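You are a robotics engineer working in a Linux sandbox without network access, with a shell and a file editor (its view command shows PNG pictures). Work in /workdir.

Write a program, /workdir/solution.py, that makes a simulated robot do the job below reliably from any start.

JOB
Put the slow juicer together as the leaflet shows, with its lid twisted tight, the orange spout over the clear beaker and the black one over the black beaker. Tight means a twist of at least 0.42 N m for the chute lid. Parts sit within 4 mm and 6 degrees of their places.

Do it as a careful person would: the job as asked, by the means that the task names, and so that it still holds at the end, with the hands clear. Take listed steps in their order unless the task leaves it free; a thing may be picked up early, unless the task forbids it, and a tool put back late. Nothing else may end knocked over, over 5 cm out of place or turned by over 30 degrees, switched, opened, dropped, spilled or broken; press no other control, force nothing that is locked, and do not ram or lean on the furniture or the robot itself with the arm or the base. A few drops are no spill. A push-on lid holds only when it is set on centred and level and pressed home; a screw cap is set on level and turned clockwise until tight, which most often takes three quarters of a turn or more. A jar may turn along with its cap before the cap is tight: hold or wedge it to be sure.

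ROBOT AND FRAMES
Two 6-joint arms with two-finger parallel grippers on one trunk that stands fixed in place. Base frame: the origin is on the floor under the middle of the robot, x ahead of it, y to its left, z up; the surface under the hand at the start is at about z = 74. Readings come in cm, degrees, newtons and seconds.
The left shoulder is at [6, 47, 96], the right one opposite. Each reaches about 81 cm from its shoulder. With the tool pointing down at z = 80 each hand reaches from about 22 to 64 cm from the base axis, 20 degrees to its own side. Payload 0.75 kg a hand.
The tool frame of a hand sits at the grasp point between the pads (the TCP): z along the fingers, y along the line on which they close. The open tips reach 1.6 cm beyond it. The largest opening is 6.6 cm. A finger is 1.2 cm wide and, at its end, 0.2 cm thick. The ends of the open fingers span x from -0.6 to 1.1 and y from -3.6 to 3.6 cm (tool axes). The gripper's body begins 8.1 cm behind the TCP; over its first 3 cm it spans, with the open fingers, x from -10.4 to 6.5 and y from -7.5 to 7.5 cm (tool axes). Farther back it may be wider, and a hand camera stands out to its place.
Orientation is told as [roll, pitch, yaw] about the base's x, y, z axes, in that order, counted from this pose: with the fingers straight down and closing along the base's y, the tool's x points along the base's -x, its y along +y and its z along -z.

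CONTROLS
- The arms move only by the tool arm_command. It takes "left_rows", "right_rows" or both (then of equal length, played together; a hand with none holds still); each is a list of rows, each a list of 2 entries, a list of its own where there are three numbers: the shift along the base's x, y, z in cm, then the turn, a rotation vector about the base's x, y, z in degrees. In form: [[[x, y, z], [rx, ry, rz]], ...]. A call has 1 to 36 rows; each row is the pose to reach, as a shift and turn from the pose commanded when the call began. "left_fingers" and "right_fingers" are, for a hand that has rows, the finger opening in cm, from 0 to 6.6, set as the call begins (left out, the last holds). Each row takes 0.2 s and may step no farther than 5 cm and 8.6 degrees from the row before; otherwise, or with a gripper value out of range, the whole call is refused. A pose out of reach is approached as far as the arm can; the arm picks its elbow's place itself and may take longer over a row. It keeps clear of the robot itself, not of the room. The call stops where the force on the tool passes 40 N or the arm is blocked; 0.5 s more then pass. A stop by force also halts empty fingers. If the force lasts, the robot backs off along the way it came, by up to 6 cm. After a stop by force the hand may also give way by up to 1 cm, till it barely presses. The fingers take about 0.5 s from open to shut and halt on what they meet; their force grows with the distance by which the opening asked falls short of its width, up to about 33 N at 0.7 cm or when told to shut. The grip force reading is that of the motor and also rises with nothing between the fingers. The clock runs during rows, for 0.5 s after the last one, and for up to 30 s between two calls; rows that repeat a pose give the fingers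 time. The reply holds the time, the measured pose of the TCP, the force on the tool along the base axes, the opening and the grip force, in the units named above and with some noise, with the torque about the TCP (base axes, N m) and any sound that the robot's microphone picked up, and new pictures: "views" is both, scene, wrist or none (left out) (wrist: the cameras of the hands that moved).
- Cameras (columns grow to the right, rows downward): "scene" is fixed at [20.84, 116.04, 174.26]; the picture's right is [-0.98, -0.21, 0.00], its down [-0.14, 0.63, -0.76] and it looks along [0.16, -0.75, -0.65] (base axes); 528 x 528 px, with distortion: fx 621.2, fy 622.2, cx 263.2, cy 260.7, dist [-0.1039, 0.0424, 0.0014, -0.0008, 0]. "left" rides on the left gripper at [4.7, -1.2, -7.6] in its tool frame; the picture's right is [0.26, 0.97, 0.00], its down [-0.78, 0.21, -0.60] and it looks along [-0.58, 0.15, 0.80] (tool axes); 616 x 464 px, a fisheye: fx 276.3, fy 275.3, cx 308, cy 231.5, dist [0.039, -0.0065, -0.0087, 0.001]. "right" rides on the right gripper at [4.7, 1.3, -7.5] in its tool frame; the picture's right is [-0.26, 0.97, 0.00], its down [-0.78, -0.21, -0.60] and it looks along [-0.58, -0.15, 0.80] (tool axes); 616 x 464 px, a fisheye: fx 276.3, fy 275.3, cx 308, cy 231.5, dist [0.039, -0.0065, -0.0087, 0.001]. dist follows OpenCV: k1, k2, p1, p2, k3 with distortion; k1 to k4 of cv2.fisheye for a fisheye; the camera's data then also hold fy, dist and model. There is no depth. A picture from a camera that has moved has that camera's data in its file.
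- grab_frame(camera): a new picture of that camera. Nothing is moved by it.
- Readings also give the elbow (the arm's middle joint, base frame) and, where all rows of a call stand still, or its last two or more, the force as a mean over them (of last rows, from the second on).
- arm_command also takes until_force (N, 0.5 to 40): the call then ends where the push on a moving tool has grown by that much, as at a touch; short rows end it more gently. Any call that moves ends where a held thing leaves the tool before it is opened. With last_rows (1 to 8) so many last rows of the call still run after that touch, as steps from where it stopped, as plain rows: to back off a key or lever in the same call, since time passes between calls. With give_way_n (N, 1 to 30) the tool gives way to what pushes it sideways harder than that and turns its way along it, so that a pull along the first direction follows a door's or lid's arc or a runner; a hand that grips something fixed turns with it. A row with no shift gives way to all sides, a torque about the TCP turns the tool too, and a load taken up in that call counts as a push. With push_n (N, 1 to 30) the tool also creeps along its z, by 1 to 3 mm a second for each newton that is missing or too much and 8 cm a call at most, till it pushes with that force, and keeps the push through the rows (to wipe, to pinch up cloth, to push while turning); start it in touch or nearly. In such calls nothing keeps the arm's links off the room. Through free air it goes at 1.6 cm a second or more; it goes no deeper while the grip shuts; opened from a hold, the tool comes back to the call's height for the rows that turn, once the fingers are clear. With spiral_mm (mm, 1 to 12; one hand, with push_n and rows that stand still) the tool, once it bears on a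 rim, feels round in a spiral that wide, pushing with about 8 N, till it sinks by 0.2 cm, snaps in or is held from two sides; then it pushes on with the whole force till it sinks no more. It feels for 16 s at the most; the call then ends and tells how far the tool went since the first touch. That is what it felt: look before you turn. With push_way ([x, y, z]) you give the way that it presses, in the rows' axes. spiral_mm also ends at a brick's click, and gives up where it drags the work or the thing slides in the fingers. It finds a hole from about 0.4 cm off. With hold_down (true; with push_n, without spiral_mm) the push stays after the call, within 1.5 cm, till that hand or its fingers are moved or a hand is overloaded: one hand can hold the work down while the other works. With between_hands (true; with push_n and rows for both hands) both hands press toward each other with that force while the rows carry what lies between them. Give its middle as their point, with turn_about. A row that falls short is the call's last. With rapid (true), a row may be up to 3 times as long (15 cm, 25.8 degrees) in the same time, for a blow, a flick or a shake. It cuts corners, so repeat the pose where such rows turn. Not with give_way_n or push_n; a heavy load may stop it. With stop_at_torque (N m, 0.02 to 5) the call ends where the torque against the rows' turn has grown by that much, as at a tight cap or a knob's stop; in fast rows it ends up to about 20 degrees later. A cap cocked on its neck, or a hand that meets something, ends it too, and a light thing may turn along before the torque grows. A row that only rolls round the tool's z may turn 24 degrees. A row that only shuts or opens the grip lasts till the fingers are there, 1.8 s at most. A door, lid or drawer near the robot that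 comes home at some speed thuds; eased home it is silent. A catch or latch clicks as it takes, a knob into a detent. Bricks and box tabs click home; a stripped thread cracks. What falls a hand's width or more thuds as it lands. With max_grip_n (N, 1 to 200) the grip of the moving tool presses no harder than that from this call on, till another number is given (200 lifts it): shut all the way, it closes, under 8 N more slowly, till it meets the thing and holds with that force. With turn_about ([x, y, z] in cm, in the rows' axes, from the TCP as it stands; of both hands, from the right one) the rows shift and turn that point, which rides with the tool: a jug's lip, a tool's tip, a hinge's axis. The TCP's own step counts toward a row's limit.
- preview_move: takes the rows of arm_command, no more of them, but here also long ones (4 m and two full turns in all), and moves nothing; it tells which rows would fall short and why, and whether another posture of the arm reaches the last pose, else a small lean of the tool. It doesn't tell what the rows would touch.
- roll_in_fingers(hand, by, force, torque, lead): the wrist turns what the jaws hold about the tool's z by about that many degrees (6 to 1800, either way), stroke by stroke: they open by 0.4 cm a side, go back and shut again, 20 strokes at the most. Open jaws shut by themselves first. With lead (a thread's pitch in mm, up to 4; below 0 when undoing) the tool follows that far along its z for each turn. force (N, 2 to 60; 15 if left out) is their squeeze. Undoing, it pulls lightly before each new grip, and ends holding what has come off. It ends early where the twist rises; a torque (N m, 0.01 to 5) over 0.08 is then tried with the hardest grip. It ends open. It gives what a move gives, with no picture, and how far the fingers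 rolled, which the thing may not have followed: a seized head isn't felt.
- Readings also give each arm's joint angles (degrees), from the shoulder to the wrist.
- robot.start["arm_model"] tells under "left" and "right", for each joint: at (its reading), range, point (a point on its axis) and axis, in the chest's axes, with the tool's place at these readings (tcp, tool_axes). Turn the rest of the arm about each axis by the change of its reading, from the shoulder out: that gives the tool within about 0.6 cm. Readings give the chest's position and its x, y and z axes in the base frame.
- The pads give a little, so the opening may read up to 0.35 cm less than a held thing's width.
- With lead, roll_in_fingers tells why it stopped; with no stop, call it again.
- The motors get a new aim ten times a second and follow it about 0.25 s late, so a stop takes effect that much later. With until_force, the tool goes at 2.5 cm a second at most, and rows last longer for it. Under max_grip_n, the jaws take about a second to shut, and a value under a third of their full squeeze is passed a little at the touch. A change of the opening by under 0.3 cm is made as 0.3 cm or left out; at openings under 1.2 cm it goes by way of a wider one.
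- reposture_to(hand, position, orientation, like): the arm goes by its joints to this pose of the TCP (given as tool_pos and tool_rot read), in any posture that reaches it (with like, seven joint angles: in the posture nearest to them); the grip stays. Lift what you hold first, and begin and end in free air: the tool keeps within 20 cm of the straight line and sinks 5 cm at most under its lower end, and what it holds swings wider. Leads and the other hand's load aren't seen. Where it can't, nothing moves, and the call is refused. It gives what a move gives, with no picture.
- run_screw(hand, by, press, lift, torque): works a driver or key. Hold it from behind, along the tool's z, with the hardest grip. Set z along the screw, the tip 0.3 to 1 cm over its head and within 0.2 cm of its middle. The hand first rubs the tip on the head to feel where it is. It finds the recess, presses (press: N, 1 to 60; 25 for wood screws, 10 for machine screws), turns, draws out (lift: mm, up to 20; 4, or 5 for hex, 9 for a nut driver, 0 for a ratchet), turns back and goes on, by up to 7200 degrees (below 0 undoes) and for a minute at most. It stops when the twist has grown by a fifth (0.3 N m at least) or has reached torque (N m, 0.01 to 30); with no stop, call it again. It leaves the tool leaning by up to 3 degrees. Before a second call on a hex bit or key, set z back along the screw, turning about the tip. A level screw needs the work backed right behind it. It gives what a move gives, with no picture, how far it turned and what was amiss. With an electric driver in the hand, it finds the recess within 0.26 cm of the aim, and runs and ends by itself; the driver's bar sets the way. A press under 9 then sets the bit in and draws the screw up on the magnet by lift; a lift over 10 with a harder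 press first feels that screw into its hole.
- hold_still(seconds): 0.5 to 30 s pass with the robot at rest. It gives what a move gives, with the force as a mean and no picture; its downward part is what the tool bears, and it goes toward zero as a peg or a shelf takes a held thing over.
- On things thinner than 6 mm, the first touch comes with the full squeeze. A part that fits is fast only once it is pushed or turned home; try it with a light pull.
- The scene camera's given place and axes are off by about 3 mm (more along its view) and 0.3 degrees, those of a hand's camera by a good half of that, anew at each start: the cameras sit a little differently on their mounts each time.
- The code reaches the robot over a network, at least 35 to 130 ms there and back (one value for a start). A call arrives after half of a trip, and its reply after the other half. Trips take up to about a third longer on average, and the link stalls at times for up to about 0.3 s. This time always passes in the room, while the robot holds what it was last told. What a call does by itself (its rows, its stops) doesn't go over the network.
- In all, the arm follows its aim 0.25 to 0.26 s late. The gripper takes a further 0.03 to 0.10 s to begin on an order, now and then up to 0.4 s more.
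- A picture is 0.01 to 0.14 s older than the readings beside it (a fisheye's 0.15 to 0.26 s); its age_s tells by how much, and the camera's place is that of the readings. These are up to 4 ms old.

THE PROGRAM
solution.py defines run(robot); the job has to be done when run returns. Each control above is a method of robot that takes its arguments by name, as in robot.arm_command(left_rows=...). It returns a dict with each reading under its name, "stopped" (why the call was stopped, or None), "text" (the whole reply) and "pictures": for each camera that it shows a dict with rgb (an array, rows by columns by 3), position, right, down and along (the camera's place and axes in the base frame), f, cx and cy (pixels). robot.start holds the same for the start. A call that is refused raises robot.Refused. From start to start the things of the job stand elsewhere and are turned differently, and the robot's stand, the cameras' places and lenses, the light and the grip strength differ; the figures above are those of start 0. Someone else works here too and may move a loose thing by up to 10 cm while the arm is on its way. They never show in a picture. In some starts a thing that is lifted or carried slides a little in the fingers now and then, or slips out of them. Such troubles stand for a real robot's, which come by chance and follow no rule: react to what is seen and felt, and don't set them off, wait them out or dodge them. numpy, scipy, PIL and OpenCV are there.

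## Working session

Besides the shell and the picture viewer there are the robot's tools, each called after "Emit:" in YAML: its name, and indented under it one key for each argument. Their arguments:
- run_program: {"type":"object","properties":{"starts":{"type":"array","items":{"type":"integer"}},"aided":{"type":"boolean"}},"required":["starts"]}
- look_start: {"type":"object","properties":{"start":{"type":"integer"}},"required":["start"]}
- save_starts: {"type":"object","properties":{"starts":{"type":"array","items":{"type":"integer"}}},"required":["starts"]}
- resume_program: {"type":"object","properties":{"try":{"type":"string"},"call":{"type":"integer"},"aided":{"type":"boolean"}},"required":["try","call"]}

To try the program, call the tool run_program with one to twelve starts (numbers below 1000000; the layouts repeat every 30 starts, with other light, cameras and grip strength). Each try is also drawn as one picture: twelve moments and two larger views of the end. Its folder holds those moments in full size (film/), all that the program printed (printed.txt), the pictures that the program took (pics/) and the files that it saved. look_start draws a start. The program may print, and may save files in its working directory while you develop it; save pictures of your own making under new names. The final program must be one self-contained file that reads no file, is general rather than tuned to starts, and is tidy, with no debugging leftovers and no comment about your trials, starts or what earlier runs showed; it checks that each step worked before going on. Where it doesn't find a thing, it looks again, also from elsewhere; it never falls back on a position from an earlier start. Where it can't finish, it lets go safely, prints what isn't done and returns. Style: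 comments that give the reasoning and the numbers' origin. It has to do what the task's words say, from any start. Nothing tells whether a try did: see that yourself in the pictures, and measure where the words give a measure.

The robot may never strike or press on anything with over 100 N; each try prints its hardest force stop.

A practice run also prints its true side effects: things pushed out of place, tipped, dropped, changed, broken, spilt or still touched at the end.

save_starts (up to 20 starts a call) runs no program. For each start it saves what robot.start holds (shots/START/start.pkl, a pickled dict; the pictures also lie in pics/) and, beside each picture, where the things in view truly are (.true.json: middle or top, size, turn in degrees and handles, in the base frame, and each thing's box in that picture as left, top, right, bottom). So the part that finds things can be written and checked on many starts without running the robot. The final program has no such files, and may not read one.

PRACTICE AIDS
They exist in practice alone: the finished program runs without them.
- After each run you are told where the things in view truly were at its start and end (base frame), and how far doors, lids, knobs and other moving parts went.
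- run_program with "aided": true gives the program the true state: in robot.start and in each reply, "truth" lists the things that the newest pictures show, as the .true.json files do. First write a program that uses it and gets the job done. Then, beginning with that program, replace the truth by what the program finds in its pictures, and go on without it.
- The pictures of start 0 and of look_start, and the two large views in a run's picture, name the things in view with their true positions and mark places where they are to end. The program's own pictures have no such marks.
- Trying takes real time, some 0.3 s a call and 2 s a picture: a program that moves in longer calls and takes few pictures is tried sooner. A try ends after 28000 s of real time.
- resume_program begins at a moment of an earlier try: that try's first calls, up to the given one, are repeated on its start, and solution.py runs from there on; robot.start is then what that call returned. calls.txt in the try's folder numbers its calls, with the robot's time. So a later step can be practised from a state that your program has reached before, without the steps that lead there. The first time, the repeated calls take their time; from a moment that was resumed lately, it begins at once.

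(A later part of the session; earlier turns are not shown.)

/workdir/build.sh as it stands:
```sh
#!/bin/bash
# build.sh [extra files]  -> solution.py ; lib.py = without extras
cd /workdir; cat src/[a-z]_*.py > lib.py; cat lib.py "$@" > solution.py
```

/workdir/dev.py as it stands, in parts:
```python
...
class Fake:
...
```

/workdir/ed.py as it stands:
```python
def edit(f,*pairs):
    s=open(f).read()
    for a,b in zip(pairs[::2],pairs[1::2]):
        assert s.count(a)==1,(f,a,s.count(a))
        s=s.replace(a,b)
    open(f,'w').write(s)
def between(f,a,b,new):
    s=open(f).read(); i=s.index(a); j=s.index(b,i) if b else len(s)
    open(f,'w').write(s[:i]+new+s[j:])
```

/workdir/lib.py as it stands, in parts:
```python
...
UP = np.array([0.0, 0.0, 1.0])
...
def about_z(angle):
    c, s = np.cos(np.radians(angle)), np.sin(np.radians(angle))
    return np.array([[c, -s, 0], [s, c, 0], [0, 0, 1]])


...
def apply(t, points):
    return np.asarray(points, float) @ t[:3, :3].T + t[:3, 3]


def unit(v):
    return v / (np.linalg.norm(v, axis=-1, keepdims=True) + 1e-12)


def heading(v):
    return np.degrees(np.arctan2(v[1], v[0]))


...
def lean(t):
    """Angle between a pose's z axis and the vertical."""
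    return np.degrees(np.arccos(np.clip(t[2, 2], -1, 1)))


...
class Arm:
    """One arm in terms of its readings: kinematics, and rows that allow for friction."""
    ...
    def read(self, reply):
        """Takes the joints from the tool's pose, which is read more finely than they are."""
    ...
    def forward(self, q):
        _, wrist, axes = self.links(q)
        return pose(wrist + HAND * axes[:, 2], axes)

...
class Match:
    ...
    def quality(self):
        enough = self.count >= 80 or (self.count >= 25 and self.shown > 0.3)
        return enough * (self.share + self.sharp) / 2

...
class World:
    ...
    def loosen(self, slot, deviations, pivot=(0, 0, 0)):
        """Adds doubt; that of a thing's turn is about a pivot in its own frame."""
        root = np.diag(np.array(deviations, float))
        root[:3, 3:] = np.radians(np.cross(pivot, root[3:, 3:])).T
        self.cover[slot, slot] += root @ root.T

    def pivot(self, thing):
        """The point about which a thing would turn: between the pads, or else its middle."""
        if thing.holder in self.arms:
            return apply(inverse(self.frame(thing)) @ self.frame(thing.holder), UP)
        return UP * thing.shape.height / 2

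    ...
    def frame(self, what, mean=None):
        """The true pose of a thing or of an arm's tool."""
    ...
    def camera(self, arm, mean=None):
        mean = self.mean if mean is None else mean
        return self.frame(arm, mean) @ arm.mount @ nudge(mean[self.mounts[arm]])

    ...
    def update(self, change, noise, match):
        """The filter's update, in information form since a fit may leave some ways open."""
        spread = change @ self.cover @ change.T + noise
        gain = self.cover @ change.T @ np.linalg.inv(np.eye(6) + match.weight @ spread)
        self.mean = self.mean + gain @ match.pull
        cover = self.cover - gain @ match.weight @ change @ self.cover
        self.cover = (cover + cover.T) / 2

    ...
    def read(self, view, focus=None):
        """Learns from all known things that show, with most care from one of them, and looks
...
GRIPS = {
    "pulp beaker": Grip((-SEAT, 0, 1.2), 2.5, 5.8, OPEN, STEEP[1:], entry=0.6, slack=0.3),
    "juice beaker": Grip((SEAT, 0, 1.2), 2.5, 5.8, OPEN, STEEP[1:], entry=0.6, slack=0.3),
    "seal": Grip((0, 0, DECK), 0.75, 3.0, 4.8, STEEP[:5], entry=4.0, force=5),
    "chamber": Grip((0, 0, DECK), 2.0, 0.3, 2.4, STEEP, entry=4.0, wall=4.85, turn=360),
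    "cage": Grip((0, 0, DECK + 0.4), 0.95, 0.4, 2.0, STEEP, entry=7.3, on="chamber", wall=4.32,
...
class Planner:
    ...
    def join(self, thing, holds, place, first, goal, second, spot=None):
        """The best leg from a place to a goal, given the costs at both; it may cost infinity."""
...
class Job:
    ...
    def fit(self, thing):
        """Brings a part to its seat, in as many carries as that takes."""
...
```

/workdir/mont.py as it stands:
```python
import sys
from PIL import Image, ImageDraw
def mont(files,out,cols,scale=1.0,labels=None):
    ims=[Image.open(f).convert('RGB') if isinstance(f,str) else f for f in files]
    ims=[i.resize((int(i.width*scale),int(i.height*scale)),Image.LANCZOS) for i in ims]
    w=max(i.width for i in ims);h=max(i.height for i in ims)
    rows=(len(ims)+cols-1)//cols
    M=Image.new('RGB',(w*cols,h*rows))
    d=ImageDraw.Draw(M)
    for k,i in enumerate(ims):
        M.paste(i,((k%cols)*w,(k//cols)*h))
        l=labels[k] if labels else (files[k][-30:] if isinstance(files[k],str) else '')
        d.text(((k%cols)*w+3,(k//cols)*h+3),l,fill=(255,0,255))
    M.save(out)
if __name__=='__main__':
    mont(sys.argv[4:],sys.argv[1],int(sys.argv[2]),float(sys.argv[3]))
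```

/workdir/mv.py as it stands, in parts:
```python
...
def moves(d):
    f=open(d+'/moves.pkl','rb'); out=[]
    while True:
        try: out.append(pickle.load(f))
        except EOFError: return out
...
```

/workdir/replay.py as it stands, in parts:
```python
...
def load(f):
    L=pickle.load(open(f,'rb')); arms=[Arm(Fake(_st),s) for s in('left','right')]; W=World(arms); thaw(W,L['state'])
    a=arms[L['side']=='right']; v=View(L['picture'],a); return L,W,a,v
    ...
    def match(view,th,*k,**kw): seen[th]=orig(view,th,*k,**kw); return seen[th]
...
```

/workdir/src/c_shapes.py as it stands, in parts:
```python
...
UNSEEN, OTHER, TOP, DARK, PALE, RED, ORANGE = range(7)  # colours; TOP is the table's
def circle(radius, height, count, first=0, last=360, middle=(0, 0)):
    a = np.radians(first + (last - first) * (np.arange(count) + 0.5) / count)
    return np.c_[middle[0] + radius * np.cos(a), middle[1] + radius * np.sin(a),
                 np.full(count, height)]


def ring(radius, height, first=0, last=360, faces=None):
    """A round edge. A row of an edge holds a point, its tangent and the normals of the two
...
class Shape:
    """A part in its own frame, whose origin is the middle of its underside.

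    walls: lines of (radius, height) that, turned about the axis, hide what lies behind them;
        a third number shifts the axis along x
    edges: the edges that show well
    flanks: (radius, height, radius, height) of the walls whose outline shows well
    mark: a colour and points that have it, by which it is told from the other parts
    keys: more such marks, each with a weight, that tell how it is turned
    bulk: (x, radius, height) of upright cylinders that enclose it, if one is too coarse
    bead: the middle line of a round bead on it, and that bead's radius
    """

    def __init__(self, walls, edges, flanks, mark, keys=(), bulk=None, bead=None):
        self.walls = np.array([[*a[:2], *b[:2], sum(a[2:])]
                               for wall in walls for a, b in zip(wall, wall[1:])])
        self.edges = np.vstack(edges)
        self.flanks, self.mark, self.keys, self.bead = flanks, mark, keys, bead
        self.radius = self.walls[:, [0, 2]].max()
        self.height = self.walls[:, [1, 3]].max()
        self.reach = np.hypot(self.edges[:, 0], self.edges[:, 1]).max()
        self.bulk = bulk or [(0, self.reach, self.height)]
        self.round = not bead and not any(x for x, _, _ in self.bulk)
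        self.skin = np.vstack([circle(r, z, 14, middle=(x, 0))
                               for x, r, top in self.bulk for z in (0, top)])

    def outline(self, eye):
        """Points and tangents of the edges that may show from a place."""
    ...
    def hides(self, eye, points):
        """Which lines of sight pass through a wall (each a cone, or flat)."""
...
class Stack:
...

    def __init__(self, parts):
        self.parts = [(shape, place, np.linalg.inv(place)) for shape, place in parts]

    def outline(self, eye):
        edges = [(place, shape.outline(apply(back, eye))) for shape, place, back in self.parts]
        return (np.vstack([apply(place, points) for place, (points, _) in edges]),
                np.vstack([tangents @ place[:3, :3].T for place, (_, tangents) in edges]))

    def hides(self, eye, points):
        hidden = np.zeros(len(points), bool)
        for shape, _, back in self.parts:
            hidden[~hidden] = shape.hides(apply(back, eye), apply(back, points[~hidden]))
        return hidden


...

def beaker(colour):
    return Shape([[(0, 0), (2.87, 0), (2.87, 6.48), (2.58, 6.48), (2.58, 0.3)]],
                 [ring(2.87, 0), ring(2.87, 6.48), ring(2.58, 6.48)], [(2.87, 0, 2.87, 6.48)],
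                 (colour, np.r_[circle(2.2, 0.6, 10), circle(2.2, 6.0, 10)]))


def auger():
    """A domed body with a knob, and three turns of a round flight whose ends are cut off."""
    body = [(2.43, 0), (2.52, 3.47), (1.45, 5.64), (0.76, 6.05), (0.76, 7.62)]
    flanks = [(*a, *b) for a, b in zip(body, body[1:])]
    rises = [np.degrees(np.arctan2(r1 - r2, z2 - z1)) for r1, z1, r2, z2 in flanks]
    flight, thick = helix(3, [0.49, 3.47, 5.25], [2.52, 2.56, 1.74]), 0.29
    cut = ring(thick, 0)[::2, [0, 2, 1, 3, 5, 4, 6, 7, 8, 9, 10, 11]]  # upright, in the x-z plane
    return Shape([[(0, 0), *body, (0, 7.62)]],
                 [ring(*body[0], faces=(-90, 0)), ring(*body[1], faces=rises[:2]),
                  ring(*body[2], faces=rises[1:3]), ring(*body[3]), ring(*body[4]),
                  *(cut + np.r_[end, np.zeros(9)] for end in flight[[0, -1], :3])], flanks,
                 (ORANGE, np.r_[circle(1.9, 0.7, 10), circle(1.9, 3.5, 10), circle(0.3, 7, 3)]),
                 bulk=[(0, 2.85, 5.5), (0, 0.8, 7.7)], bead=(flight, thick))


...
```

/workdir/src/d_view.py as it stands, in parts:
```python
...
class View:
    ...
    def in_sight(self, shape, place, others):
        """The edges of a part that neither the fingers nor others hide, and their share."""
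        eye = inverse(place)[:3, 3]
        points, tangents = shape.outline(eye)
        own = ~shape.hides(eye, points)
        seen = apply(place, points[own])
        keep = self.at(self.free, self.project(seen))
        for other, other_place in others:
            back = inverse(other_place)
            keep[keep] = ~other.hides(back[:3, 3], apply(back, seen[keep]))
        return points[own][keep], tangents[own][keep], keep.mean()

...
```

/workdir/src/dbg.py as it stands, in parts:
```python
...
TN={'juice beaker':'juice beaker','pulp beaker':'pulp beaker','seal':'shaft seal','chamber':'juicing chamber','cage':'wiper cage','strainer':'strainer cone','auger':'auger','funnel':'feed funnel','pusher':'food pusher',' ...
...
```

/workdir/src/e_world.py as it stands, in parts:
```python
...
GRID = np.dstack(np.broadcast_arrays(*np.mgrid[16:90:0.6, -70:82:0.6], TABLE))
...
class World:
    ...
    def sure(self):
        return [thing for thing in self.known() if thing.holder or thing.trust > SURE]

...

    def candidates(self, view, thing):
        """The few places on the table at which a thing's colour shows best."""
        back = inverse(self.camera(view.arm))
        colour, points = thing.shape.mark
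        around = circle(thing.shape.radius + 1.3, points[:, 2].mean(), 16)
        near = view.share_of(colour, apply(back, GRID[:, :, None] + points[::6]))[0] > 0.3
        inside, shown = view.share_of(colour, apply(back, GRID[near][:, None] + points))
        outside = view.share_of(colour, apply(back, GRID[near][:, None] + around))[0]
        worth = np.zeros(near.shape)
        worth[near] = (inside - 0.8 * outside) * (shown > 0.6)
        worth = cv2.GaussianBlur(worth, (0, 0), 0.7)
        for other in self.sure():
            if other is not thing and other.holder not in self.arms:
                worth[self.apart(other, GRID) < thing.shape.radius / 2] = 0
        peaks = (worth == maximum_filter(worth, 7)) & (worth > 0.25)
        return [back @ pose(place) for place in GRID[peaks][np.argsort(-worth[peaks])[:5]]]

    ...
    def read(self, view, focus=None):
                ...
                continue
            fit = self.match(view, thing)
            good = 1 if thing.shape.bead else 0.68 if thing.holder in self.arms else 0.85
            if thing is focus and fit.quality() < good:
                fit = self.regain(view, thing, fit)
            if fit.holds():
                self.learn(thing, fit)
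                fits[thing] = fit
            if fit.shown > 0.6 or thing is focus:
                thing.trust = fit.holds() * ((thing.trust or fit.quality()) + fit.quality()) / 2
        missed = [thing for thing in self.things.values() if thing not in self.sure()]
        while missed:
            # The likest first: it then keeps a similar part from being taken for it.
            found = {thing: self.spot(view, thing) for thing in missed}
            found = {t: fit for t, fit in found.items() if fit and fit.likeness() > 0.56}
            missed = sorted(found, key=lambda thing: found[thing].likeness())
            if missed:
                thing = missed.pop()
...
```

View /workdir/v/a.png

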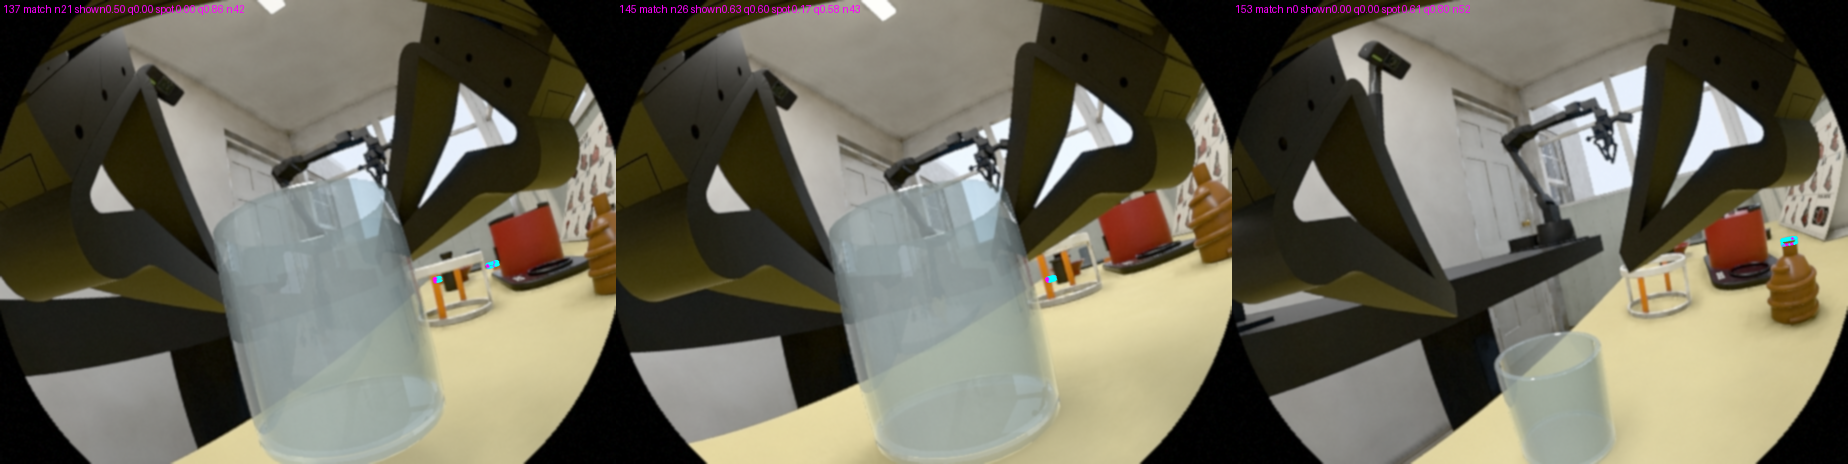

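```bash
cd /workdir && cat hyp.py aimerr.py; cat dev.py | head -50
```

```text
from replay import *
import re
from multiprocessing import Pool
def cases(runs):
    for r in runs:
        for d in sorted(glob.glob('runs/%s*'%r)):
            ls=open(d+'/log.txt').read().split('\n')
            for a,b in zip(ls,ls[1:]):
                m=re.match(r'   (NOT )?SEATED (.*) off',b)
                if m: yield d,int(re.match(r' *\[(\d+)\]',a).group(1)),m.group(2)
def one(c):
    d,n,name=c; L,W,a,v=load('%s/look%03d.pkl'%(d,n)); th=W.things[name]; t=L['truth'].get(TN[name],{})
    W.put(th,th.holder and W.frame(th),[.15,.15,.07,.6,.6,4],th.holder); W.drift(a); W.match_stack(v)
    for o in sorted(W.known(),key=lambda t:-t.shape.reach):
        if o is not th and o.holder not in W.arms:
            f=W.match(v,o)
            if f.holds(): W.learn(o,f)
    P=Planner(W); mid=UP*th.shape.height/2
    def desc():
        off=inverse(P.seat(th))@W.frame(th); return '%s l%.1f'%(apply(off,mid)-mid,lean(off))
    f=W.match(v,th); keep=W.mean.copy(),W.cover.copy(); W.learn(th,f); d1=desc(); W.mean,W.cover=keep
    c1,q1=f.close,f.quality(); f.close=0; g=W.regain(v,th,f); 
    if g is not f: W.learn(th,g)
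    return name,d[-2:],n,q1,c1,g.close,f.count,d1,desc(),t.get('tilt'),t.get('centre',[0,0,0])[2]
if __name__=='__main__':
    with Pool(2) as p: R=p.map(one,list(cases(sys.argv[1:])))
    for name in GRIPS:
        r=[x for x in R if x[0]==name]; print('%-12s n%d q %s close %s gain %s'%(name,len(r),np.percentile([x[3] for x in r],[0,50]),np.percentile([x[4] for x in r],[0,50]),np.sort([x[5]-x[4] for x in r])[-4:]))
        for x in r:
            if x[5]-x[4]>.04 or x[3]<.72 or x[9]: print('      %s:%d q%.2f %.2f>%.2f n%d %s | %s | true %s %s'%x[1:])
# error of held part vs what it goes on, at the last look before the first descent (ahead, left, up)
from replay import *
from replay import _st
import re
from multiprocessing import Pool
def cases(runs):
    for r in runs:
        for d in sorted(glob.glob('runs/%s*'%r)):
            last=None; seen=set(); name=None; T={}
            for l in open(d+'/log.txt'):
                m=re.match(r'== \[\d+\] (.*): .*cost [-0-9.]+ (.*)',l)
                if m: name=m.group(1) if not m.group(2).strip() else None
                m=re.match(r'  \[(\d+)\] t\d+ look',l)
                if m: prev,last=last,int(m.group(1))
                if '] down' in l and name and name not in seen: seen.add(name); yield d,prev,last,name
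def one(c):
    d,p,n,name=c; L0=pickle.load(open('%s/look%03d.pkl'%(d,p),'rb')); L,W,a,v=load('%s/look%03d.pkl'%(d,n)); th=W.things[name]; on=W.things[GRIPS[name].on]; W.read(v,th)
    T={**L0['truth'],**L['truth']}
    if TN[name] not in L['truth'] or TN[on.name] not in T: return
    e=lambda t:apply(W.frame(t),UP*T[TN[t.name]]['size'][2]/2)-T[TN[t.name]]['centre']
    R=about_z(heading(W.camera(a)[:,2])); return name,d[-2:],n,R.T@(e(th)-e(on)),a.width,lean(W.frame(th))-L['truth'][TN[name]]['tilt']
if __name__=='__main__':
    with Pool(2) as p: R=[r for r in p.map(one,list(cases(sys.argv[1:]))) if r]
    for name in GRIPS:
        r=[x for x in R if x[0]==name]; E=np.array([x[3] for x in r])
        print('%-12s n%d mean %s sd %s'%(name,len(r),E.mean(0),E.std(0)),' '.join('%s:%d(%.2f,%.2f)'%(x[1],x[2],*x[3][:2]) for x in r if np.hypot(*x[3][:2])>.24))
import pickle,glob,time,sys,numpy as np,cv2
from PIL import Image
from lib import *
from mont import mont
np.set_printoptions(precision=2,suppress=True,linewidth=200,floatmode='fixed')
TN={'juice beaker':'juice beaker','pulp beaker':'pulp beaker','seal':'shaft seal','chamber':'juicing chamber','cage':'wiper cage','strainer':'strainer cone','auger':'auger','funnel':'feed funnel','pusher':'food pusher','lid':'chute lid','base':'slow juicer base'}
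class Fake:
    def __init__(s,st): s.start=st
def truth_of(st,log):
    T={t['name']:t for t in st.get('truth',[])}
    for e in log:
        for t in e['rep'].get('truth',[]): T.setdefault(t['name'],t)
    return {n:pose(np.r_[T[m]['centre'][:2],74],about_z(T[m]['yaw'])) for n,m in TN.items() if m in T}
def draw(view,items,S=2,crop=True,pad=14,gamma=.75):
    im=cv2.resize(view.rgb,None,fx=S,fy=S,interpolation=cv2.INTER_CUBIC).clip(0,255); im=(255*(im/255.)**gamma).astype(np.uint8); U=[]
    for m in items:
        px,n,_=m.sample()
        if len(px)==0: continue
        off=view.offsets(px,n,2); U.append(px)
        for u,o in zip(px,off): cv2.circle(im,(int((u[0]+.5)*S*16-8),int((u[1]+.5)*S*16-8)),14,(0,255,255) if abs(o)<1.5 else (255,0,255),-1,cv2.LINE_AA,4)
    if crop and U:
        U=np.vstack(U); lo=np.maximum(U.min(0)-pad,0).astype(int)*S; hi=(U.max(0)+pad).astype(int)*S; im=im[lo[1]:hi[1],lo[0]:hi[0]]
    return Image.fromarray(im[::-1,::-1])
def fit_size(im,n):
    k=n/max(im.size); return im.resize((max(1,int(im.width*k)),max(1,int(im.height*k))),Image.LANCZOS)
PAL=np.array([(60,0,60),(0,160,0),(240,230,150),(0,0,0),(120,180,255),(255,0,0),(255,140,0)],np.uint8)
```

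```bash
cd /workdir && cat > seq.py <<'EOF'
# seq.py NAME RUNS: replays the looks of each first carry with the present code; error at the last look before descent
from replay import *
from replay import _st
import re
from multiprocessing import Pool
cv2.setNumThreads(1)
def cases(want,runs):
    for r in runs:
        for d in sorted(glob.glob('runs/%s*'%r)):
            name=None; looks=[]
            for l in open(d+'/log.txt'):
                m=re.match(r'== \[\d+\] (.*): .*cost [-0-9.]+ (.*)',l)
                if m: name=m.group(1) if not m.group(2).strip() else None; looks=[]
                m=re.match(r'  \[(\d+)\] t\d+ look',l)
                if m: looks.append(int(m.group(1)))
                if '] down' in l and name and name in want: yield d,looks[-3:],name; name=None
def one(c):
    d,looks,name=c; T={}; W=None; Q=[]
    for n in looks:
        L,W1,a1,v=load('%s/look%03d.pkl'%(d,n)); T.update(L['truth'])
        if W is None: W,a=W1,a1; th=W.things[name]
        else: a.q,a.width=a1.q,a1.width; v.arm=a; W.loosen(th.slot,[.1]*3+[1.5]*3,W.pivot(th))
        f=W.read(v,th).get(th); Q.append(f.quality() if f else 0)
    on=W.things[GRIPS[name].on]
    if TN[name] not in L['truth'] or TN[on.name] not in T: return
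    e=lambda t:apply(W.frame(t),UP*T[TN[t.name]]['size'][2]/2)-T[TN[t.name]]['centre']
    R=about_z(heading(W.camera(a)[:,2])); return name,d[-11:-8]+'-'+d[-2:],n,R.T@(e(th)-e(on)),Q,round(180-lean(W.frame(a)))
if __name__=='__main__':
    want=sys.argv[1].replace('_',' ').split(',') if sys.argv[1]!='all' else list(GRIPS)
    with Pool(2) as p: R=[r for r in p.map(one,list(cases(want,sys.argv[2:]))) if r]
    for name in want:
        r=[x for x in R if x[0]==name]; E=np.array([x[3] for x in r])
        print('%-12s n%d mean %s sd %s q %s'%(name,len(r),E.mean(0),E.std(0),np.percentile([x[4] for x in r],[0,10,50])),' '.join('%s:%d t%d(%.2f,%.2f)'%(x[1],x[2],x[5],*x[3][:2]) for x in r if np.hypot(*x[3][:2])>.22))
EOF
export OMP_NUM_THREADS=1 OPENBLAS_NUM_THREADS=1; time python seq.py juice_beaker,pulp_beaker 015 016 017
```

```text
juice beaker n28 mean [0.05 0.03 0.02] sd [0.20 0.07 0.06] q [0.70 0.79 0.96] 015-46:98 t29(0.51,0.01) 016-50:82 t39(0.52,0.11) 016-56:75 t29(0.33,0.09) 017-48:72 t57(0.62,0.19)
pulp beaker  n27 mean [-0.03 -0.00  0.04] sd [0.07 0.07 0.04] q [0.80 0.86 0.91] 
real	0m23.681s
user	0m44.673s
sys	0m0.351s
```

```bash
cd /workdir && cat > /tmp/p5.py <<'EOF'
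from ed import *
between('src/c_shapes.py','def beaker(colour):','def auger():','''def beaker(colour):
    """Through the clear one, the inner side of the wall shows more strongly than the outer."""
    shape = Shape([[(0, 0), (2.87, 0), (2.87, 6.48), (2.58, 6.48), (2.58, 0.3)]],
                  [ring(2.87, 0), ring(2.87, 6.48), ring(2.58, 6.48)], [(2.87, 0, 2.87, 6.48)],
                  (colour, np.r_[circle(2.2, 0.6, 10), circle(2.2, 6.0, 10)]))
    if colour == PALE:
        shape.inside = Shape([[(0, 0), (0, 1)]], [ring(2.58, FLOOR, faces=(-90, 0))], [(2.58, FLOOR, 2.58, 6.2)], None)
    return shape


''')
edit('src/c_shapes.py',"def beaker(colour):","FLOOR = float(__import__('os').environ.get('FLOOR', 0.3))\ndef beaker(colour):",
"        self.flanks, self.mark, self.keys, self.bead = flanks, mark, keys, bead\n","        self.flanks, self.mark, self.keys, self.bead = flanks, mark, keys, bead\n        self.inside = None\n",
"    def __init__(self, parts):\n","    inside = None\n\n    def __init__(self, parts):\n")
edit('src/d_view.py',"""        own = ~shape.hides(eye, points)
        seen = apply(place, points[own])
""","""        own = ~shape.hides(eye, points)
        points, tangents = points[own], tangents[own]
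        if shape.inside:
            points, tangents = map(np.vstack, zip((points, tangents), shape.inside.outline(eye)))
        seen = apply(place, points)
""","return points[own][keep], tangents[own][keep], keep.mean()","return points[keep], tangents[keep], keep.mean()")
EOF
python /tmp/p5.py; ./build.sh src/dbg.py; export OMP_NUM_THREADS=1 OPENBLAS_NUM_THREADS=1; for f in 0.2 0.3 0.4; do FLOOR=$f python seq.py juice_beaker 015 016 017; done
```

```text
juice beaker n28 mean [-0.01  0.01  0.05] sd [0.09 0.06 0.04] q [0.65 0.75 0.84] 016-48:75 t59(0.24,-0.14)
juice beaker n28 mean [-0.02  0.02  0.05] sd [0.08 0.06 0.04] q [0.69 0.78 0.86] 
juice beaker n28 mean [-0.02  0.01  0.04] sd [0.10 0.07 0.07] q [0.71 0.77 0.87] 017-48:72 t57(0.33,-0.16)
```

```bash
cd /workdir && export OMP_NUM_THREADS=1 OPENBLAS_NUM_THREADS=1; sed -i 's/\[ring(2.58, FLOOR, faces=(-90, 0))\]/[ring(2.58, FLOOR)]/' src/c_shapes.py; ./build.sh src/dbg.py; python seq.py juice_beaker 015 016 017;  (python surv.py 009 > /tmp/s1.txt & python surv.py 012 > /tmp/s2.txt; wait); cat /tmp/s1.txt /tmp/s2.txt
```

```text
juice beaker n28 mean [-0.02  0.02  0.06] sd [0.09 0.06 0.04] q [0.67 0.71 0.79] 
start30 mean 0.37 15s  base yaw 0 juice beaker trust 0.77 chamber yaw -0 auger trust 0.77
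start31 mean 0.46 18s  base yaw -0 chamber yaw -1
start32 mean 1.02 17s  base yaw 0 juice beaker trust 0.74 chamber yaw 0
start33 mean 0.79 16s  base yaw 0 chamber yaw -0
start34 mean 0.20 16s  base yaw -0 chamber yaw -1
start35 mean 0.49 15s  base yaw -1 chamber yaw -1
start36 mean 0.39 16s  base yaw 0 chamber yaw -0
start37 mean 0.39 17s  base yaw 0 juice beaker trust 0.76 chamber yaw 1 auger trust 0.76
start38 mean 0.34 14s  base yaw 0 chamber yaw 0
start39 mean 0.82 13s  base yaw 0 chamber yaw 0
start41 mean 1.23 19s  base yaw -1 juice beaker trust 0.71 chamber yaw -1 auger trust 0.79
start42 mean 0.55 14s  base yaw -0 chamber yaw -0
start43 mean 0.44 17s  base yaw -0 juice beaker trust 0.77 chamber yaw 0
start44 mean 0.42 13s  base yaw 0 chamber yaw 1
```

```bash
cd /workdir && cat > /tmp/p6.py <<'EOF'
from ed import *
between('src/c_shapes.py','FLOOR = float','def auger():','''def beaker(colour):
    """Through the clear one, the inner side of the wall shows more strongly than the outer."""
    inner = [(0, 0.3), (2.58, 0.3), (2.58, 6.48)]
    inside = Shape([inner], [ring(2.58, 0.3, faces=(-90, 0))], [(2.58, 0.3, 2.58, 6.2)], None)
    return Shape([[*inner[1:], (2.87, 6.48), (2.87, 0), (0, 0)]],
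                 [ring(2.87, 0), ring(2.87, 6.48), ring(2.58, 6.48)], [(2.87, 0, 2.87, 6.48)],
                 (colour, np.r_[circle(2.2, 0.6, 10), circle(2.2, 6.0, 10)]),
                 inside=inside if colour == PALE else None)


''')
edit('src/c_shapes.py',
"        self.inside = None\n","",
"    def __init__(self, walls, edges, flanks, mark, keys=(), bulk=None, bead=None):","    def __init__(self, walls, edges, flanks, mark, keys=(), bulk=None, bead=None, inside=None):",
"        self.flanks, self.mark, self.keys, self.bead = flanks, mark, keys, bead\n","        self.flanks, self.mark, self.keys = flanks, mark, keys\n        self.bead, self.inside = bead, inside\n",
"""    bead: the middle line of a round bead on it, and that bead's radius
""","""    bead: the middle line of a round bead on it, and that bead's radius
    inside: a shape that shows through its walls from close by
""")
edit('src/d_view.py',"        if shape.inside:\n","        if shape.inside and np.linalg.norm(eye) < 25:\n")
edit('src/e_world.py',
"""        for other in self.sure():
            if other is not thing and other.holder not in self.arms:
                worth[self""","""        worth *= self.overlooks(view.arm, GRID)
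        for other in self.sure():
            if other is not thing and other.holder not in self.arms:
                worth[self""",
"""    def candidates(self, view, thing):
""","""    def overlooks(self, arm, points):
        \"\"\"Whether a camera looks down on points by 20 degrees at least. At a flatter angle
        things run into each other and into the background, and their range is a guess.\"\"\"
        return unit(self.camera(arm)[:3, 3] - points)[..., 2] > np.sin(np.radians(20))

    def candidates(self, view, thing):
""",
"""            if fit.shown > 0.6 or thing is focus:
""","""            plain = fit.shown > 0.6 and self.overlooks(view.arm, self.frame(thing)[:3, 3])
            if plain or thing is focus:
""")
EOF
python /tmp/p6.py; ./build.sh src/dbg.py; export OMP_NUM_THREADS=1 OPENBLAS_NUM_THREADS=1; python seq.py all 016 017; for s in 64 66 67; do echo "#### $s"; grep -B7 -A12 -m1 -E "down \(0.22|NOT SEATED" runs/017_start$s/log.txt | cut -c1-190; done
```

```text
pulp beaker  n24 mean [-0.03 -0.00  0.04] sd [0.07 0.07 0.04] q [0.80 0.86 0.91] 
juice beaker n25 mean [-0.02  0.01  0.05] sd [0.09 0.07 0.04] q [0.69 0.78 0.86] 
seal         n23 mean [ 0.07 -0.00 -0.11] sd [0.08 0.03 0.06] q [0.82 0.90 0.94] 016-45:122 t30(0.24,0.04) 017-58:119 t30(0.23,-0.01)
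chamber      n24 mean [ 0.04  0.00 -0.03] sd [0.10 0.08 0.11] q [0.73 0.79 0.90] 016-48:145 t45(0.38,0.25) 017-64:157 t50(-0.19,0.16)
cage         n22 mean [-0.01 -0.01 -0.07] sd [0.08 0.08 0.06] q [0.65 0.72 0.77] 
strainer     n23 mean [-0.08 -0.01 -0.04] sd [0.07 0.08 0.06] q [0.79 0.82 0.89] 016-45:242 t38(-0.21,-0.28) 017-61:247 t53(-0.23,-0.08)
auger        n21 mean [-0.03 -0.03 -0.03] sd [0.08 0.08 0.05] q [0.73 0.78 0.84] 017-50:278 t19(-0.20,-0.10)
lid          n21 mean [ 0.03  0.02 -0.04] sd [0.07 0.08 0.06] q [0.73 0.82 0.89] 
funnel       n22 mean [-0.07  0.03  0.01] sd [0.05 0.05 0.05] q [0.87 0.94 0.97] 
pusher       n24 mean [-0.09  0.00 -0.10] sd [0.07 0.06 0.06] q [0.64 0.72 0.78] 017-65:403 t51(-0.24,0.04)
#### 64
  [150] t209 look l:cham79/79 | rel [-1.83 30.88  6.55] lean 1.2 err [-0.23 -0.02 -0.10] truelean 1 yaw 85.4/83.0 w0.45
  [154] t222 look l:cham75/78 | rel [ 4.93  6.30 19.86] lean 0.7 err [ 0.13 -0.00 -0.09] truelean 1 yaw -90.4/-93.0 w0.42
  [157] t226 look l:cham82/77 | rel [-0.04  0.08 18.60] lean 0.3 err [ 0.16  0.18 -0.05] truelean 0 yaw -89.6/-92.0 w0.42
   [170] down (0, 0) 3.7(-1,-1,-3|-1) 3.1(-1,2,-3|2) 2.5(-1,1,-3|2) 1.5(2,-1,2|0) 1.4(-1,1,-3|1) 0.8(-1,1,-2|7) 0.8(-0,2,-7|8) F [-2.90  3.00  7.50]
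  [172] t238 look l:cham82/81 | rel [ 0.08 -0.05 14.11] lean 1.1 err [ 0.18  0.15 -0.04] truelean 2 yaw -90.7/-92.0 w0.45
   [183] down (0, 0) 2.2(2,-1,-4|-5) 1.7(-1,-0,-5|-1) 1.1(-3,-1,-4|1) 1.0(-2,1,-8|2) 1.0(-2,1,-14|5) F [ 9.10 -5.10  5.40]
  [185] t249 look l:cham84/77 | rel [ 0.04  0.07 14.12] lean 2.6 err [ 0.04  0.17 -0.03] truelean 3 yaw -87.9/-89.0 w0.45
   [194] down (0.22, 0.11) 1.5(-3,1,-5|0) 1.2(-2,1,-6|1) 1.0(-2,1,-11|6) F [-6.90  6.40  6.30]
  [196] t259 look l:cham77/78 | rel [ 0.29 -0.11 14.16] lean 1.2 err [0.09 0.09 0.01] truelean 1 yaw -91.7/-93.0 w0.42
   [204] down (-0.22, -0.11) 1.2(0,-2,1|-3) 1.0(-0,-0,-2|-2) 1.0(-1,1,-8|1) 0.9(-1,1,-13|4) 0.8(-1,2,-17|11) F [-5.10  8.00 10.80]
  [206] t267 look l:cham78/75 | rel [-0.24 -0.23 14.10] lean 3.3 err [ 0.06 -0.03 -0.05] truelean 4 yaw -87.1/-88.0 w0.45
   [214] down (-0.11, 0.22) 1.8(-2,2,-5|2) 0.7(-1,-1,0|-0) 0.2(-1,-1,-1|0) 0.2(-2,2,-6|4) 0.2(-2,2,-11|6) F [-5.50  6.00  6.40]
  [219] t281 look l:base77/76 cham91/90 | rel [ 0.03 -0.09 13.25] lean 0.2 err [ 0.03  0.01 -0.00] truelean 0 yaw -92.2/-92.0
   SEATED chamber off [0.08 0.03 0.02] lean 0.2 yaw -2.3 | true [48.0, -7.1, 87.2] tilt 0 yaw -92.0
== [219] cage: right tilt 20 az 40>40 cost 0.5 
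  [223] t292 look r:base93/96 cage80/79 | rel [ 14.93 -23.36   3.19] lean 0.4 err [ 0.33  0.04 -0.06] truelean 0
  [226] t295 look r:cage74/80 | rel [ 14.82 -23.41   3.20] lean 0.5 err [ 0.22 -0.01 -0.05] truelean 0
  [232] t301 look r:cage74/73 | rel [ 14.76 -23.38   6.35] lean 1.5 err [ 0.26  0.02 -0.10] truelean 0 w0.35
  [235] t307 look r:base77/69 cham91/84 pulp76/70 juic78/73 cage71/70 | rel [-4.43  0.17 22.95] lean 0.3 err [-0.03  0.07 -0.20] truelean 1 w0.35
  [238] t311 look r:cham89/85 seal91/95 cage75/77 | rel [-0.05  0.09 21.98] lean 0.3 err [ 0.05  0.09 -0.17] truelean 1 w0.35
#### 66
  [74] t109 look r:base98/94 juic92/93 | rel [  1.90 -28.32   6.35] lean 0.4 err [0.00 0.08 0.00] truelean 1 w5.66
  [77] t113 look r:base91/89 juic96/96 | rel [-0.22 -9.20  8.15] lean 0.4 err [-0.02 -0.00  0.00] truelean 0 w5.64
  [80] t116 look r:base93/93 juic98/98 | rel [ 0.02 -9.09  6.55] lean 0.3 err [ 0.02  0.01 -0.00] truelean 0 w5.64
   [86] down (0, 0) 0.7(-1,-0,-2|2) 0.7(-4,-3,-8|4) F [-0.20  0.50  4.50]
  [88] t122 look r:base96/92 juic98/99 | rel [ 0.38 -8.82  5.11] lean 2.5 err [-0.02 -0.02  0.06] truelean 3 w5.64
   [97] down (0, 0) 1.4(-1,-1,-4|1) 0.6(-1,-1,-2|2) 0.5(-1,-1,-7|8) F [-11.00 -10.60   7.50]
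  [99] t131 look r:base95/92 juic100/100 | rel [ 0.05 -9.07  4.98] lean 0.4 err [-0.05 -0.07  0.03] truelean 0 w5.64
   [109] down (0.22, 0.11) 2.1(-1,-0,-7|-3) 1.1(-0,1,-2|-1) 0.5(1,0,-2|1) 0.6(0,-1,-8|4) F [2.60 1.10 4.30]
  [111] t140 look r:base93/91 juic100/100 | rel [ 0.10 -9.02  5.07] lean 0.7 err [-0.00 -0.02  0.02] truelean 1 w5.64
   [119] down (-0.22, -0.11) 1.3(0,-0,-3|-3) 0.7(-1,-1,-4|-3) 0.2(-1,0,-4|-2) 0.1(-2,-1,-8|1) 0.1(-2,-1,-10|1) F [11.40  9.20  0.60]
  [124] t152 look r:base93/92 juic98/99 | rel [-0.04 -9.23  4.49] lean 0.1 err [ 0.06  0.07 -0.06] truelean 0
   SEATED juice beaker off [ 0.09 -0.02  0.01] lean 0.3 yaw 88.9 | true [52.9, -1.3, 78.5] tilt 0 yaw 84.0
== [124] seal: left tilt 20 az 90>-39 cost 1.3 
  [128] t163 look l:seal92/94 | rel [-6.70 28.85  0.51] lean 0.0 err [ 0.00 -0.15 -0.04] truelean 0
  [131] t166 look l:seal95/95 | rel [-6.71 28.79  0.51] lean 0.0 err [-0.01 -0.21 -0.04] truelean 0
  [137] t175 look l:seal91/87 | rel [-6.71 28.75  3.76] lean 0.7 err [-0.01 -0.15  0.01] truelean 0 w2.82
  [140] t182 look l:base94/96 pulp83/79 juic89/86 seal94/89 | rel [-2.27  2.02 16.98] lean 0.7 err [0.03 0.02 0.03] truelean 1 w2.82
  [143] t185 look l:base93/91 pulp77/86 juic94/91 seal91/77 | rel [ 0.07  0.02 15.59] lean 0.5 err [-0.03  0.02 -0.06] truelean 1 w2.82
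   [154] down (0, 0) 3.8(1,-1,3|1) 3.6(-0,-0,-0|3) 3.2(-0,1,-3|4) 2.4(-0,0,1|3) 1.6(1,-0,2|1) 1.5(-0,1,-2|3) 1.0(-1,1,-2|3) 0.1(0,0,1|2) -0.1(-1,1,-2|9) -0.1(-1,1,-8|9) F [-8.10  8.10  9.00]
  [159] t200 look l:base93/93 pulp84/86 juic95/90 seal92/88 | rel [ 0.02 -0.08 10.02] lean 0.1 err [ 0.02  0.02 -0.03] truelean 0
#### 67
  [130] t180 look l:cham87/85 | rel [ 7.72 26.45  3.72] lean 0.0 err [-0.08  0.05 -0.03] truelean 0 yaw -121.9/-122.0
  [133] t183 look l:cham90/93 | rel [ 7.73 26.45  3.72] lean 0.0 err [-0.07  0.05 -0.03] truelean 0 yaw -121.9/-122.0
  [138] t188 look l:cham89/85 | rel [ 7.47 25.97  6.69] lean 1.5 err [-0.23 -0.03 -0.16] truelean 1 yaw -117.9/-116.0 w0.28
  [141] t194 look l:base87/82 pulp79/88 seal92/90 cham80/77 | rel [-12.45  -1.03  19.64] lean 0.5 err [-0.05 -0.23 -0.21] truelean 1 yaw -90.5/-89.0 w0.28
  [144] t198 look l:cham86/90 | rel [ 0.26  0.28 18.70] lean 1.0 err [-0.04 -0.12 -0.25] truelean 1 yaw -89.2/-87.0 w0.28
   [157] down (0, 0) 4.0(-0,-0,-1|-0) 3.6(1,1,-3|-1) 2.7(1,0,1|-1) 2.3(1,0,-1|-1) 1.6(1,-0,1|-2) 1.6(-0,1,-5|-2) 0.7(-0,0,-2|-1) 0.5(-1,2,-4|0) 0.4(-1,2,-9|1) 0.2(-1,2,-11|2) F [ 9.90 -8.90 
  [162] t213 look l:base77/69 cham84/85 | rel [ 0.07  0.06 13.39] lean 3.8 err [ 0.17 -0.04 -0.36] truelean 4 yaw -86.4/-86.0
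   NOT SEATED chamber off [-0.05  0.07  0.17] lean 3.8 yaw 3.5 | true [47.9, -1.9, 87.7] tilt 4 yaw -86.0
== [162] chamber: right tilt 28 az 57>60 cost 0.3 
  [166] t224 look r:cham91/90 | rel [ 0.02  0.14 13.49] lean 3.9 err [ 0.12  0.04 -0.26] truelean 4 yaw -86.3/-86.0
  [169] t227 look r:cham96/94 | rel [ 0.01  0.17 13.52] lean 4.0 err [ 0.11  0.07 -0.23] truelean 4 yaw -86.2/-86.0
  [174] t232 look r:cham94/92 | rel [ 0.07  0.30 18.66] lean 5.6 err [ 0.17 -0.00 -0.09] truelean 6 yaw -90.1/-93.0 w0.40
  [177] t236 look r:base94/95 juic97/98 seal97/100 cham96/92 | rel [-12.28  -1.89  20.49] lean 0.5 err [0.02 0.01 0.04] truelean 1 yaw -89.0/-92.0 w0.40
  [180] t240 look r:cham94/91 | rel [ 0.03  0.15 18.86] lean 0.3 err [0.03 0.05 0.01] truelean 0 yaw -90.1/-93.0 w0.40
   [191] down (0, 0) 3.9(-0,1,1|4) 3.3(-1,0,1|0) 2.7(2,2,2|1) 2.6(-1,-0,-3|2) 1.8(-0,-1,-1|1) 1.2(1,-0,-0|2) 0.6(-1,-0,1|2) 0.1(-1,-0,-0|1) 0.1(-1,-0,-6|5) 0.1(-2,-1,-10|9) F [-7.50 -5.50  9
  [196] t254 look r:base92/89 cham89/89 | rel [ 0.09  0.04 13.24] lean 0.1 err [-0.01 -0.06 -0.01] truelean 0 yaw -88.5/-92.0
   SEATED chamber off [-0.04  0.09  0.02] lean 0.2 yaw 1.6 | true [48.1, -1.9, 87.2] tilt 0 yaw -92.0
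== [196] cage: right tilt 30 az 100>59 cost 0.9 
  [199] t259 look r:base92/86 cham96/90 juic95/96 cage83/88 | rel [  0.87 -27.00   3.18] lean 0.0 err [ 0.07 -0.10 -0.07] truelean 0
  [202] t262 look r:base93/89 cham84/85 juic97/92 cage87/88 | rel [  0.87 -26.81   3.17] lean 0.3 err [ 0.07  0.09 -0.08] truelean 0
```

```bash
cd /workdir && grep -B6 -A14 "left the tool" runs/017_start67/log.txt | cut -c1-170 | head -40; grep -l "left the tool" runs/*/log.txt; for f in $(grep -l "left the tool" runs/01[56]*/log.txt); do grep -B2 -A3 -m1 "left the tool" $f | cut -c1-170; done
```

```text
  [272] t337 look r:cham95/93 juic67/61 stra87/89 | rel [ 0.02  0.04 13.28] lean 0.4 err [ 0.02 -0.16 -0.07] truelean 0
   SEATED strainer off [-0.04  0.01 -0.01] lean 0.4 yaw 59.1 | true [48.0, -1.8, 87.3] tilt 0 yaw -133.0
== [272] auger: right tilt 30 az 97>49 cost 1.4 
  [275] t347 look r:base94/88 cham92/88 juic91/87 auge88/85 | rel [ -6.91 -48.33   3.81] lean 0.3 err [-0.21  0.07 -0.04] truelean 0 yaw 153.6/129.0
  [278] t350 look r:base93/87 cham92/86 juic86/80 auge90/88 | rel [ -6.92 -48.37   3.81] lean 0.3 err [-0.22  0.03 -0.04] truelean 0 yaw 152.6/129.0
  [283] t356 look r:base96/88 auge89/89 | rel [ -7.01 -48.65   6.93] lean 1.1 err [-0.21 -0.25 -0.02] truelean 0 yaw 138.2/130.0 w1.48
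  [284] STOPPED stopped in row 7 (right hand): the held thing left the tool; the commanded pose is now the measured one
  [284] NOTE heard thud
Trying again: the right hand did not get there: stopped in row 7 (right hand): the held thing left the tool; the commanded pose is now the measured one
  [289] t368 look r:base91/86 cham86/85 stra84/90 pulp74/67 juic90/85 auge88/77 | rel [ -0.33 -47.56   3.83] lean 0.0 err [-0.13  0.34 -0.02] truelean 0 yaw 132.8/139.0
== [289] auger: right tilt 30 az 92>50 cost 1.3 
  [292] t375 look r:base93/89 cham95/85 juic89/87 auge94/88 | rel [ -0.53 -47.76   3.81] lean 0.3 err [-0.33  0.14 -0.04] truelean 0 yaw 161.6/139.0
  [295] t379 look r:base95/86 cham93/80 juic81/78 auge90/86 | rel [ -0.50 -47.77   3.81] lean 0.3 err [-0.30  0.13 -0.04] truelean 0 yaw 161.0/139.0
  [300] t384 look r:base95/89 cham95/73 juic88/81 auge86/83 | rel [ -0.39 -47.90   6.79] lean 0.6 err [-0.29 -0.10 -0.06] truelean 0 yaw 154.3/139.0 w1.48
  [303] t393 look r:base91/84 cham93/91 pulp69/72 juic81/80 auge89/85 | rel [-6.28 -2.97 24.15] lean 0.2 err [ 0.02 -0.17 -0.10] truelean 0 yaw 89.3/74.0 w1.48
  [306] t397 look r:cham98/95 stra78/83 auge90/87 | rel [-0.13  0.04 22.45] lean 0.4 err [ 0.07 -0.16 -0.10] truelean 0 yaw 90.8/75.0 w1.48
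   [322] down (0, 0) 7.1(-2,1,-5|0) 6.2(1,-1,-1|0) 5.8(-0,-1,-3|2) 4.9(-0,0,1|1) 4.6(-0,1,-1|0) 4.4(-1,-0,-5|2) 3.2(-1,1,2|0) 2.9(-1,1,-1|0) 2.5(-1,1,-3|0) 1.9(-1,1,-1|2)
   [322] wind 0.0 > 0.0
  [327] t416 look r:base91/86 cham92/89 stra83/85 pulp72/71 juic75/66 auge93/85 | rel [ 0.07 -0.02 14.33] lean 0.5 err [ 0.07 -0.02 -0.02] truelean 0 yaw 88.8/76.0
   SEATED auger off [0.03 0.06 0.04] lean 0.6 yaw 178.7 | true [48.0, -2.0, 88.3] tilt 0 yaw 76.0
== [327] lid: left tilt 30 az 110>-50 cost 1.1 
  [331] t428 look l:lid92/92 | rel [-1.56 48.92  3.25] lean 0.1 err [ 0.04  0.02 -0.10] truelean 0 | cham [48.0, -1.8, 87.2] y-90.0 t0 est y-90.2 lid [46.4, 46.9, 77.3] y
  [334] t431 look l:lid92/92 | rel [-1.63 48.98  3.25] lean 0.1 err [-0.03  0.08 -0.10] truelean 0 | cham [48.0, -1.8, 87.2] y-90.0 t0 est y-90.2 lid [46.4, 46.9, 77.3] y
runs/015_start46/log.txt
runs/016_start50/log.txt
runs/016_start54/log.txt
runs/017_start67/log.txt
  [29] t49 look l:pulp100/98 | rel [ 5.00 37.98  3.29] lean 0.1 err [-0.00 -0.02 -0.06] truelean 0
  [32] t52 look l:pulp100/100 | rel [ 5.00 37.98  3.29] lean 0.1 err [ 0.00 -0.02 -0.06] truelean 0
  [37] STOPPED stopped in row 4 (left hand): the held thing left the tool; the commanded pose is now the measured one
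Trying again: the left hand was stopped: stopped in row 4 (left hand): the held thing left the tool; the commanded pose is now the measured one
  [42] t67 look l:base98/96 pulp97/98 | rel [ 4.54 38.72  3.29] lean 0.0 err [ 0.04  0.02 -0.06] truelean 0
== [42] pulp beaker: left tilt 20 az 59>-80 cost 1.2 
  [309] t410 look l:base95/96 cham92/86 pulp72/66 juic76/71 stra85/91 | rel [-0.94 -0.17 14.19] lean 2.6 err [-0.94 -0.17  0.84] truelean 0
  [312] t414 look l:base83/88 cham92/90 juic75/69 stra74/76 | rel [-0.85 -0.19 13.91] lean 3.0 err [-0.85 -0.19  0.56] truelean 0
  [320] STOPPED stopped in row 5 (left hand): the held thing left the tool; the commanded pose is now the measured one
Trying again: the left hand was stopped: stopped in row 5 (left hand): the held thing left the tool; the commanded pose is now the measured one
  [325] t429 look l:base92/94 cham70/80 pulp67/75 juic79/76 seal95/85
  [328] t433 look l:base98/98 cham80/83 cage77/86
  [136] t193 look l:cham92/92 | rel [-7.87 26.08  3.74] lean 0.0 err [ 0.23  0.08 -0.01] truelean 0 yaw 172.5/173.0
  [141] t198 look l:cham81/81 | rel [-8.01 25.29  4.50] lean 5.2 err [ 0.29 -0.01 -0.05] truelean 5 yaw 174.3/177.0 w0.22
  [142] STOPPED stopped in row 5 (left hand): the held thing left the tool; the commanded pose is now the measured one
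Trying again: the left hand was stopped: stopped in row 5 (left hand): the held thing left the tool; the commanded pose is now the measured one
  [147] t209 look l:base96/94 pulp92/86 seal94/96
  [150] t214 look l:base86/88 pulp91/90 juic92/82 seal88/90
```

```bash
cd /workdir && cat > slip.py <<'EOF'
from replay import *
from replay import _st
for d in sys.argv[1:]:
    f=open(d+'/moves.pkl','rb')
    while True:
        try: m=pickle.load(f)
        except EOFError: break
        if m['stopped'] and 'left the tool' in str(m['stopped']):
            a=Arm(Fake(_st),m['side']); print(d,m['n'],m['stopped'][:30],'start',a.forward(m['q0'])[:3,3],'end',a.forward(m['q'])[:3,3]); print(np.array([a.forward(q)[:3,3] for q in m['path'][:9]]).T)
EOF
python slip.py runs/017_start67 runs/016_start54 runs/015_start46; grep -n "284\|283" runs/017_start67/calls.txt | head
```

```text
runs/017_start67 284 stopped in row 7 (right hand): start [ 40.92 -50.39  85.10] end [ 42.08 -48.97 102.12]
[[ 41.22  41.76  42.00  41.95  41.61  40.99  42.18  43.50  44.72]
 [-50.42 -50.47 -50.50 -50.50 -50.46 -50.40 -48.71 -46.69 -44.50]
 [ 86.34  89.48  92.67  95.86  99.03 102.16 102.06 101.68 101.36]]
runs/016_start54 142 stopped in row 5 (left hand):  start [43.18 25.96 83.59] end [43.66 25.73 96.73]
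[[43.39 43.74 43.83 43.66 43.23 43.70 44.22 44.68 45.08]
 [25.82 25.61 25.55 25.66 25.93 24.80 23.48 22.12 20.71]
 [84.97 88.44 91.93 95.42 98.88 99.13 99.07 99.01 98.96]]
runs/015_start46 37 stopped in row 4 (left hand):  start [58.03 46.02 79.83] end [57.94 46.09 83.06]
[[58.03 58.02 58.02 58.02]
 [46.01 46.01 46.00 46.00]
 [80.74 81.65 82.56 82.83]]
220:220 283.2 s arm_command
221:221 284.0 s arm_command
222:222 284.8 s arm_command
283:283 356.4 s grab_frame
284:284 360.3 s arm_command
```

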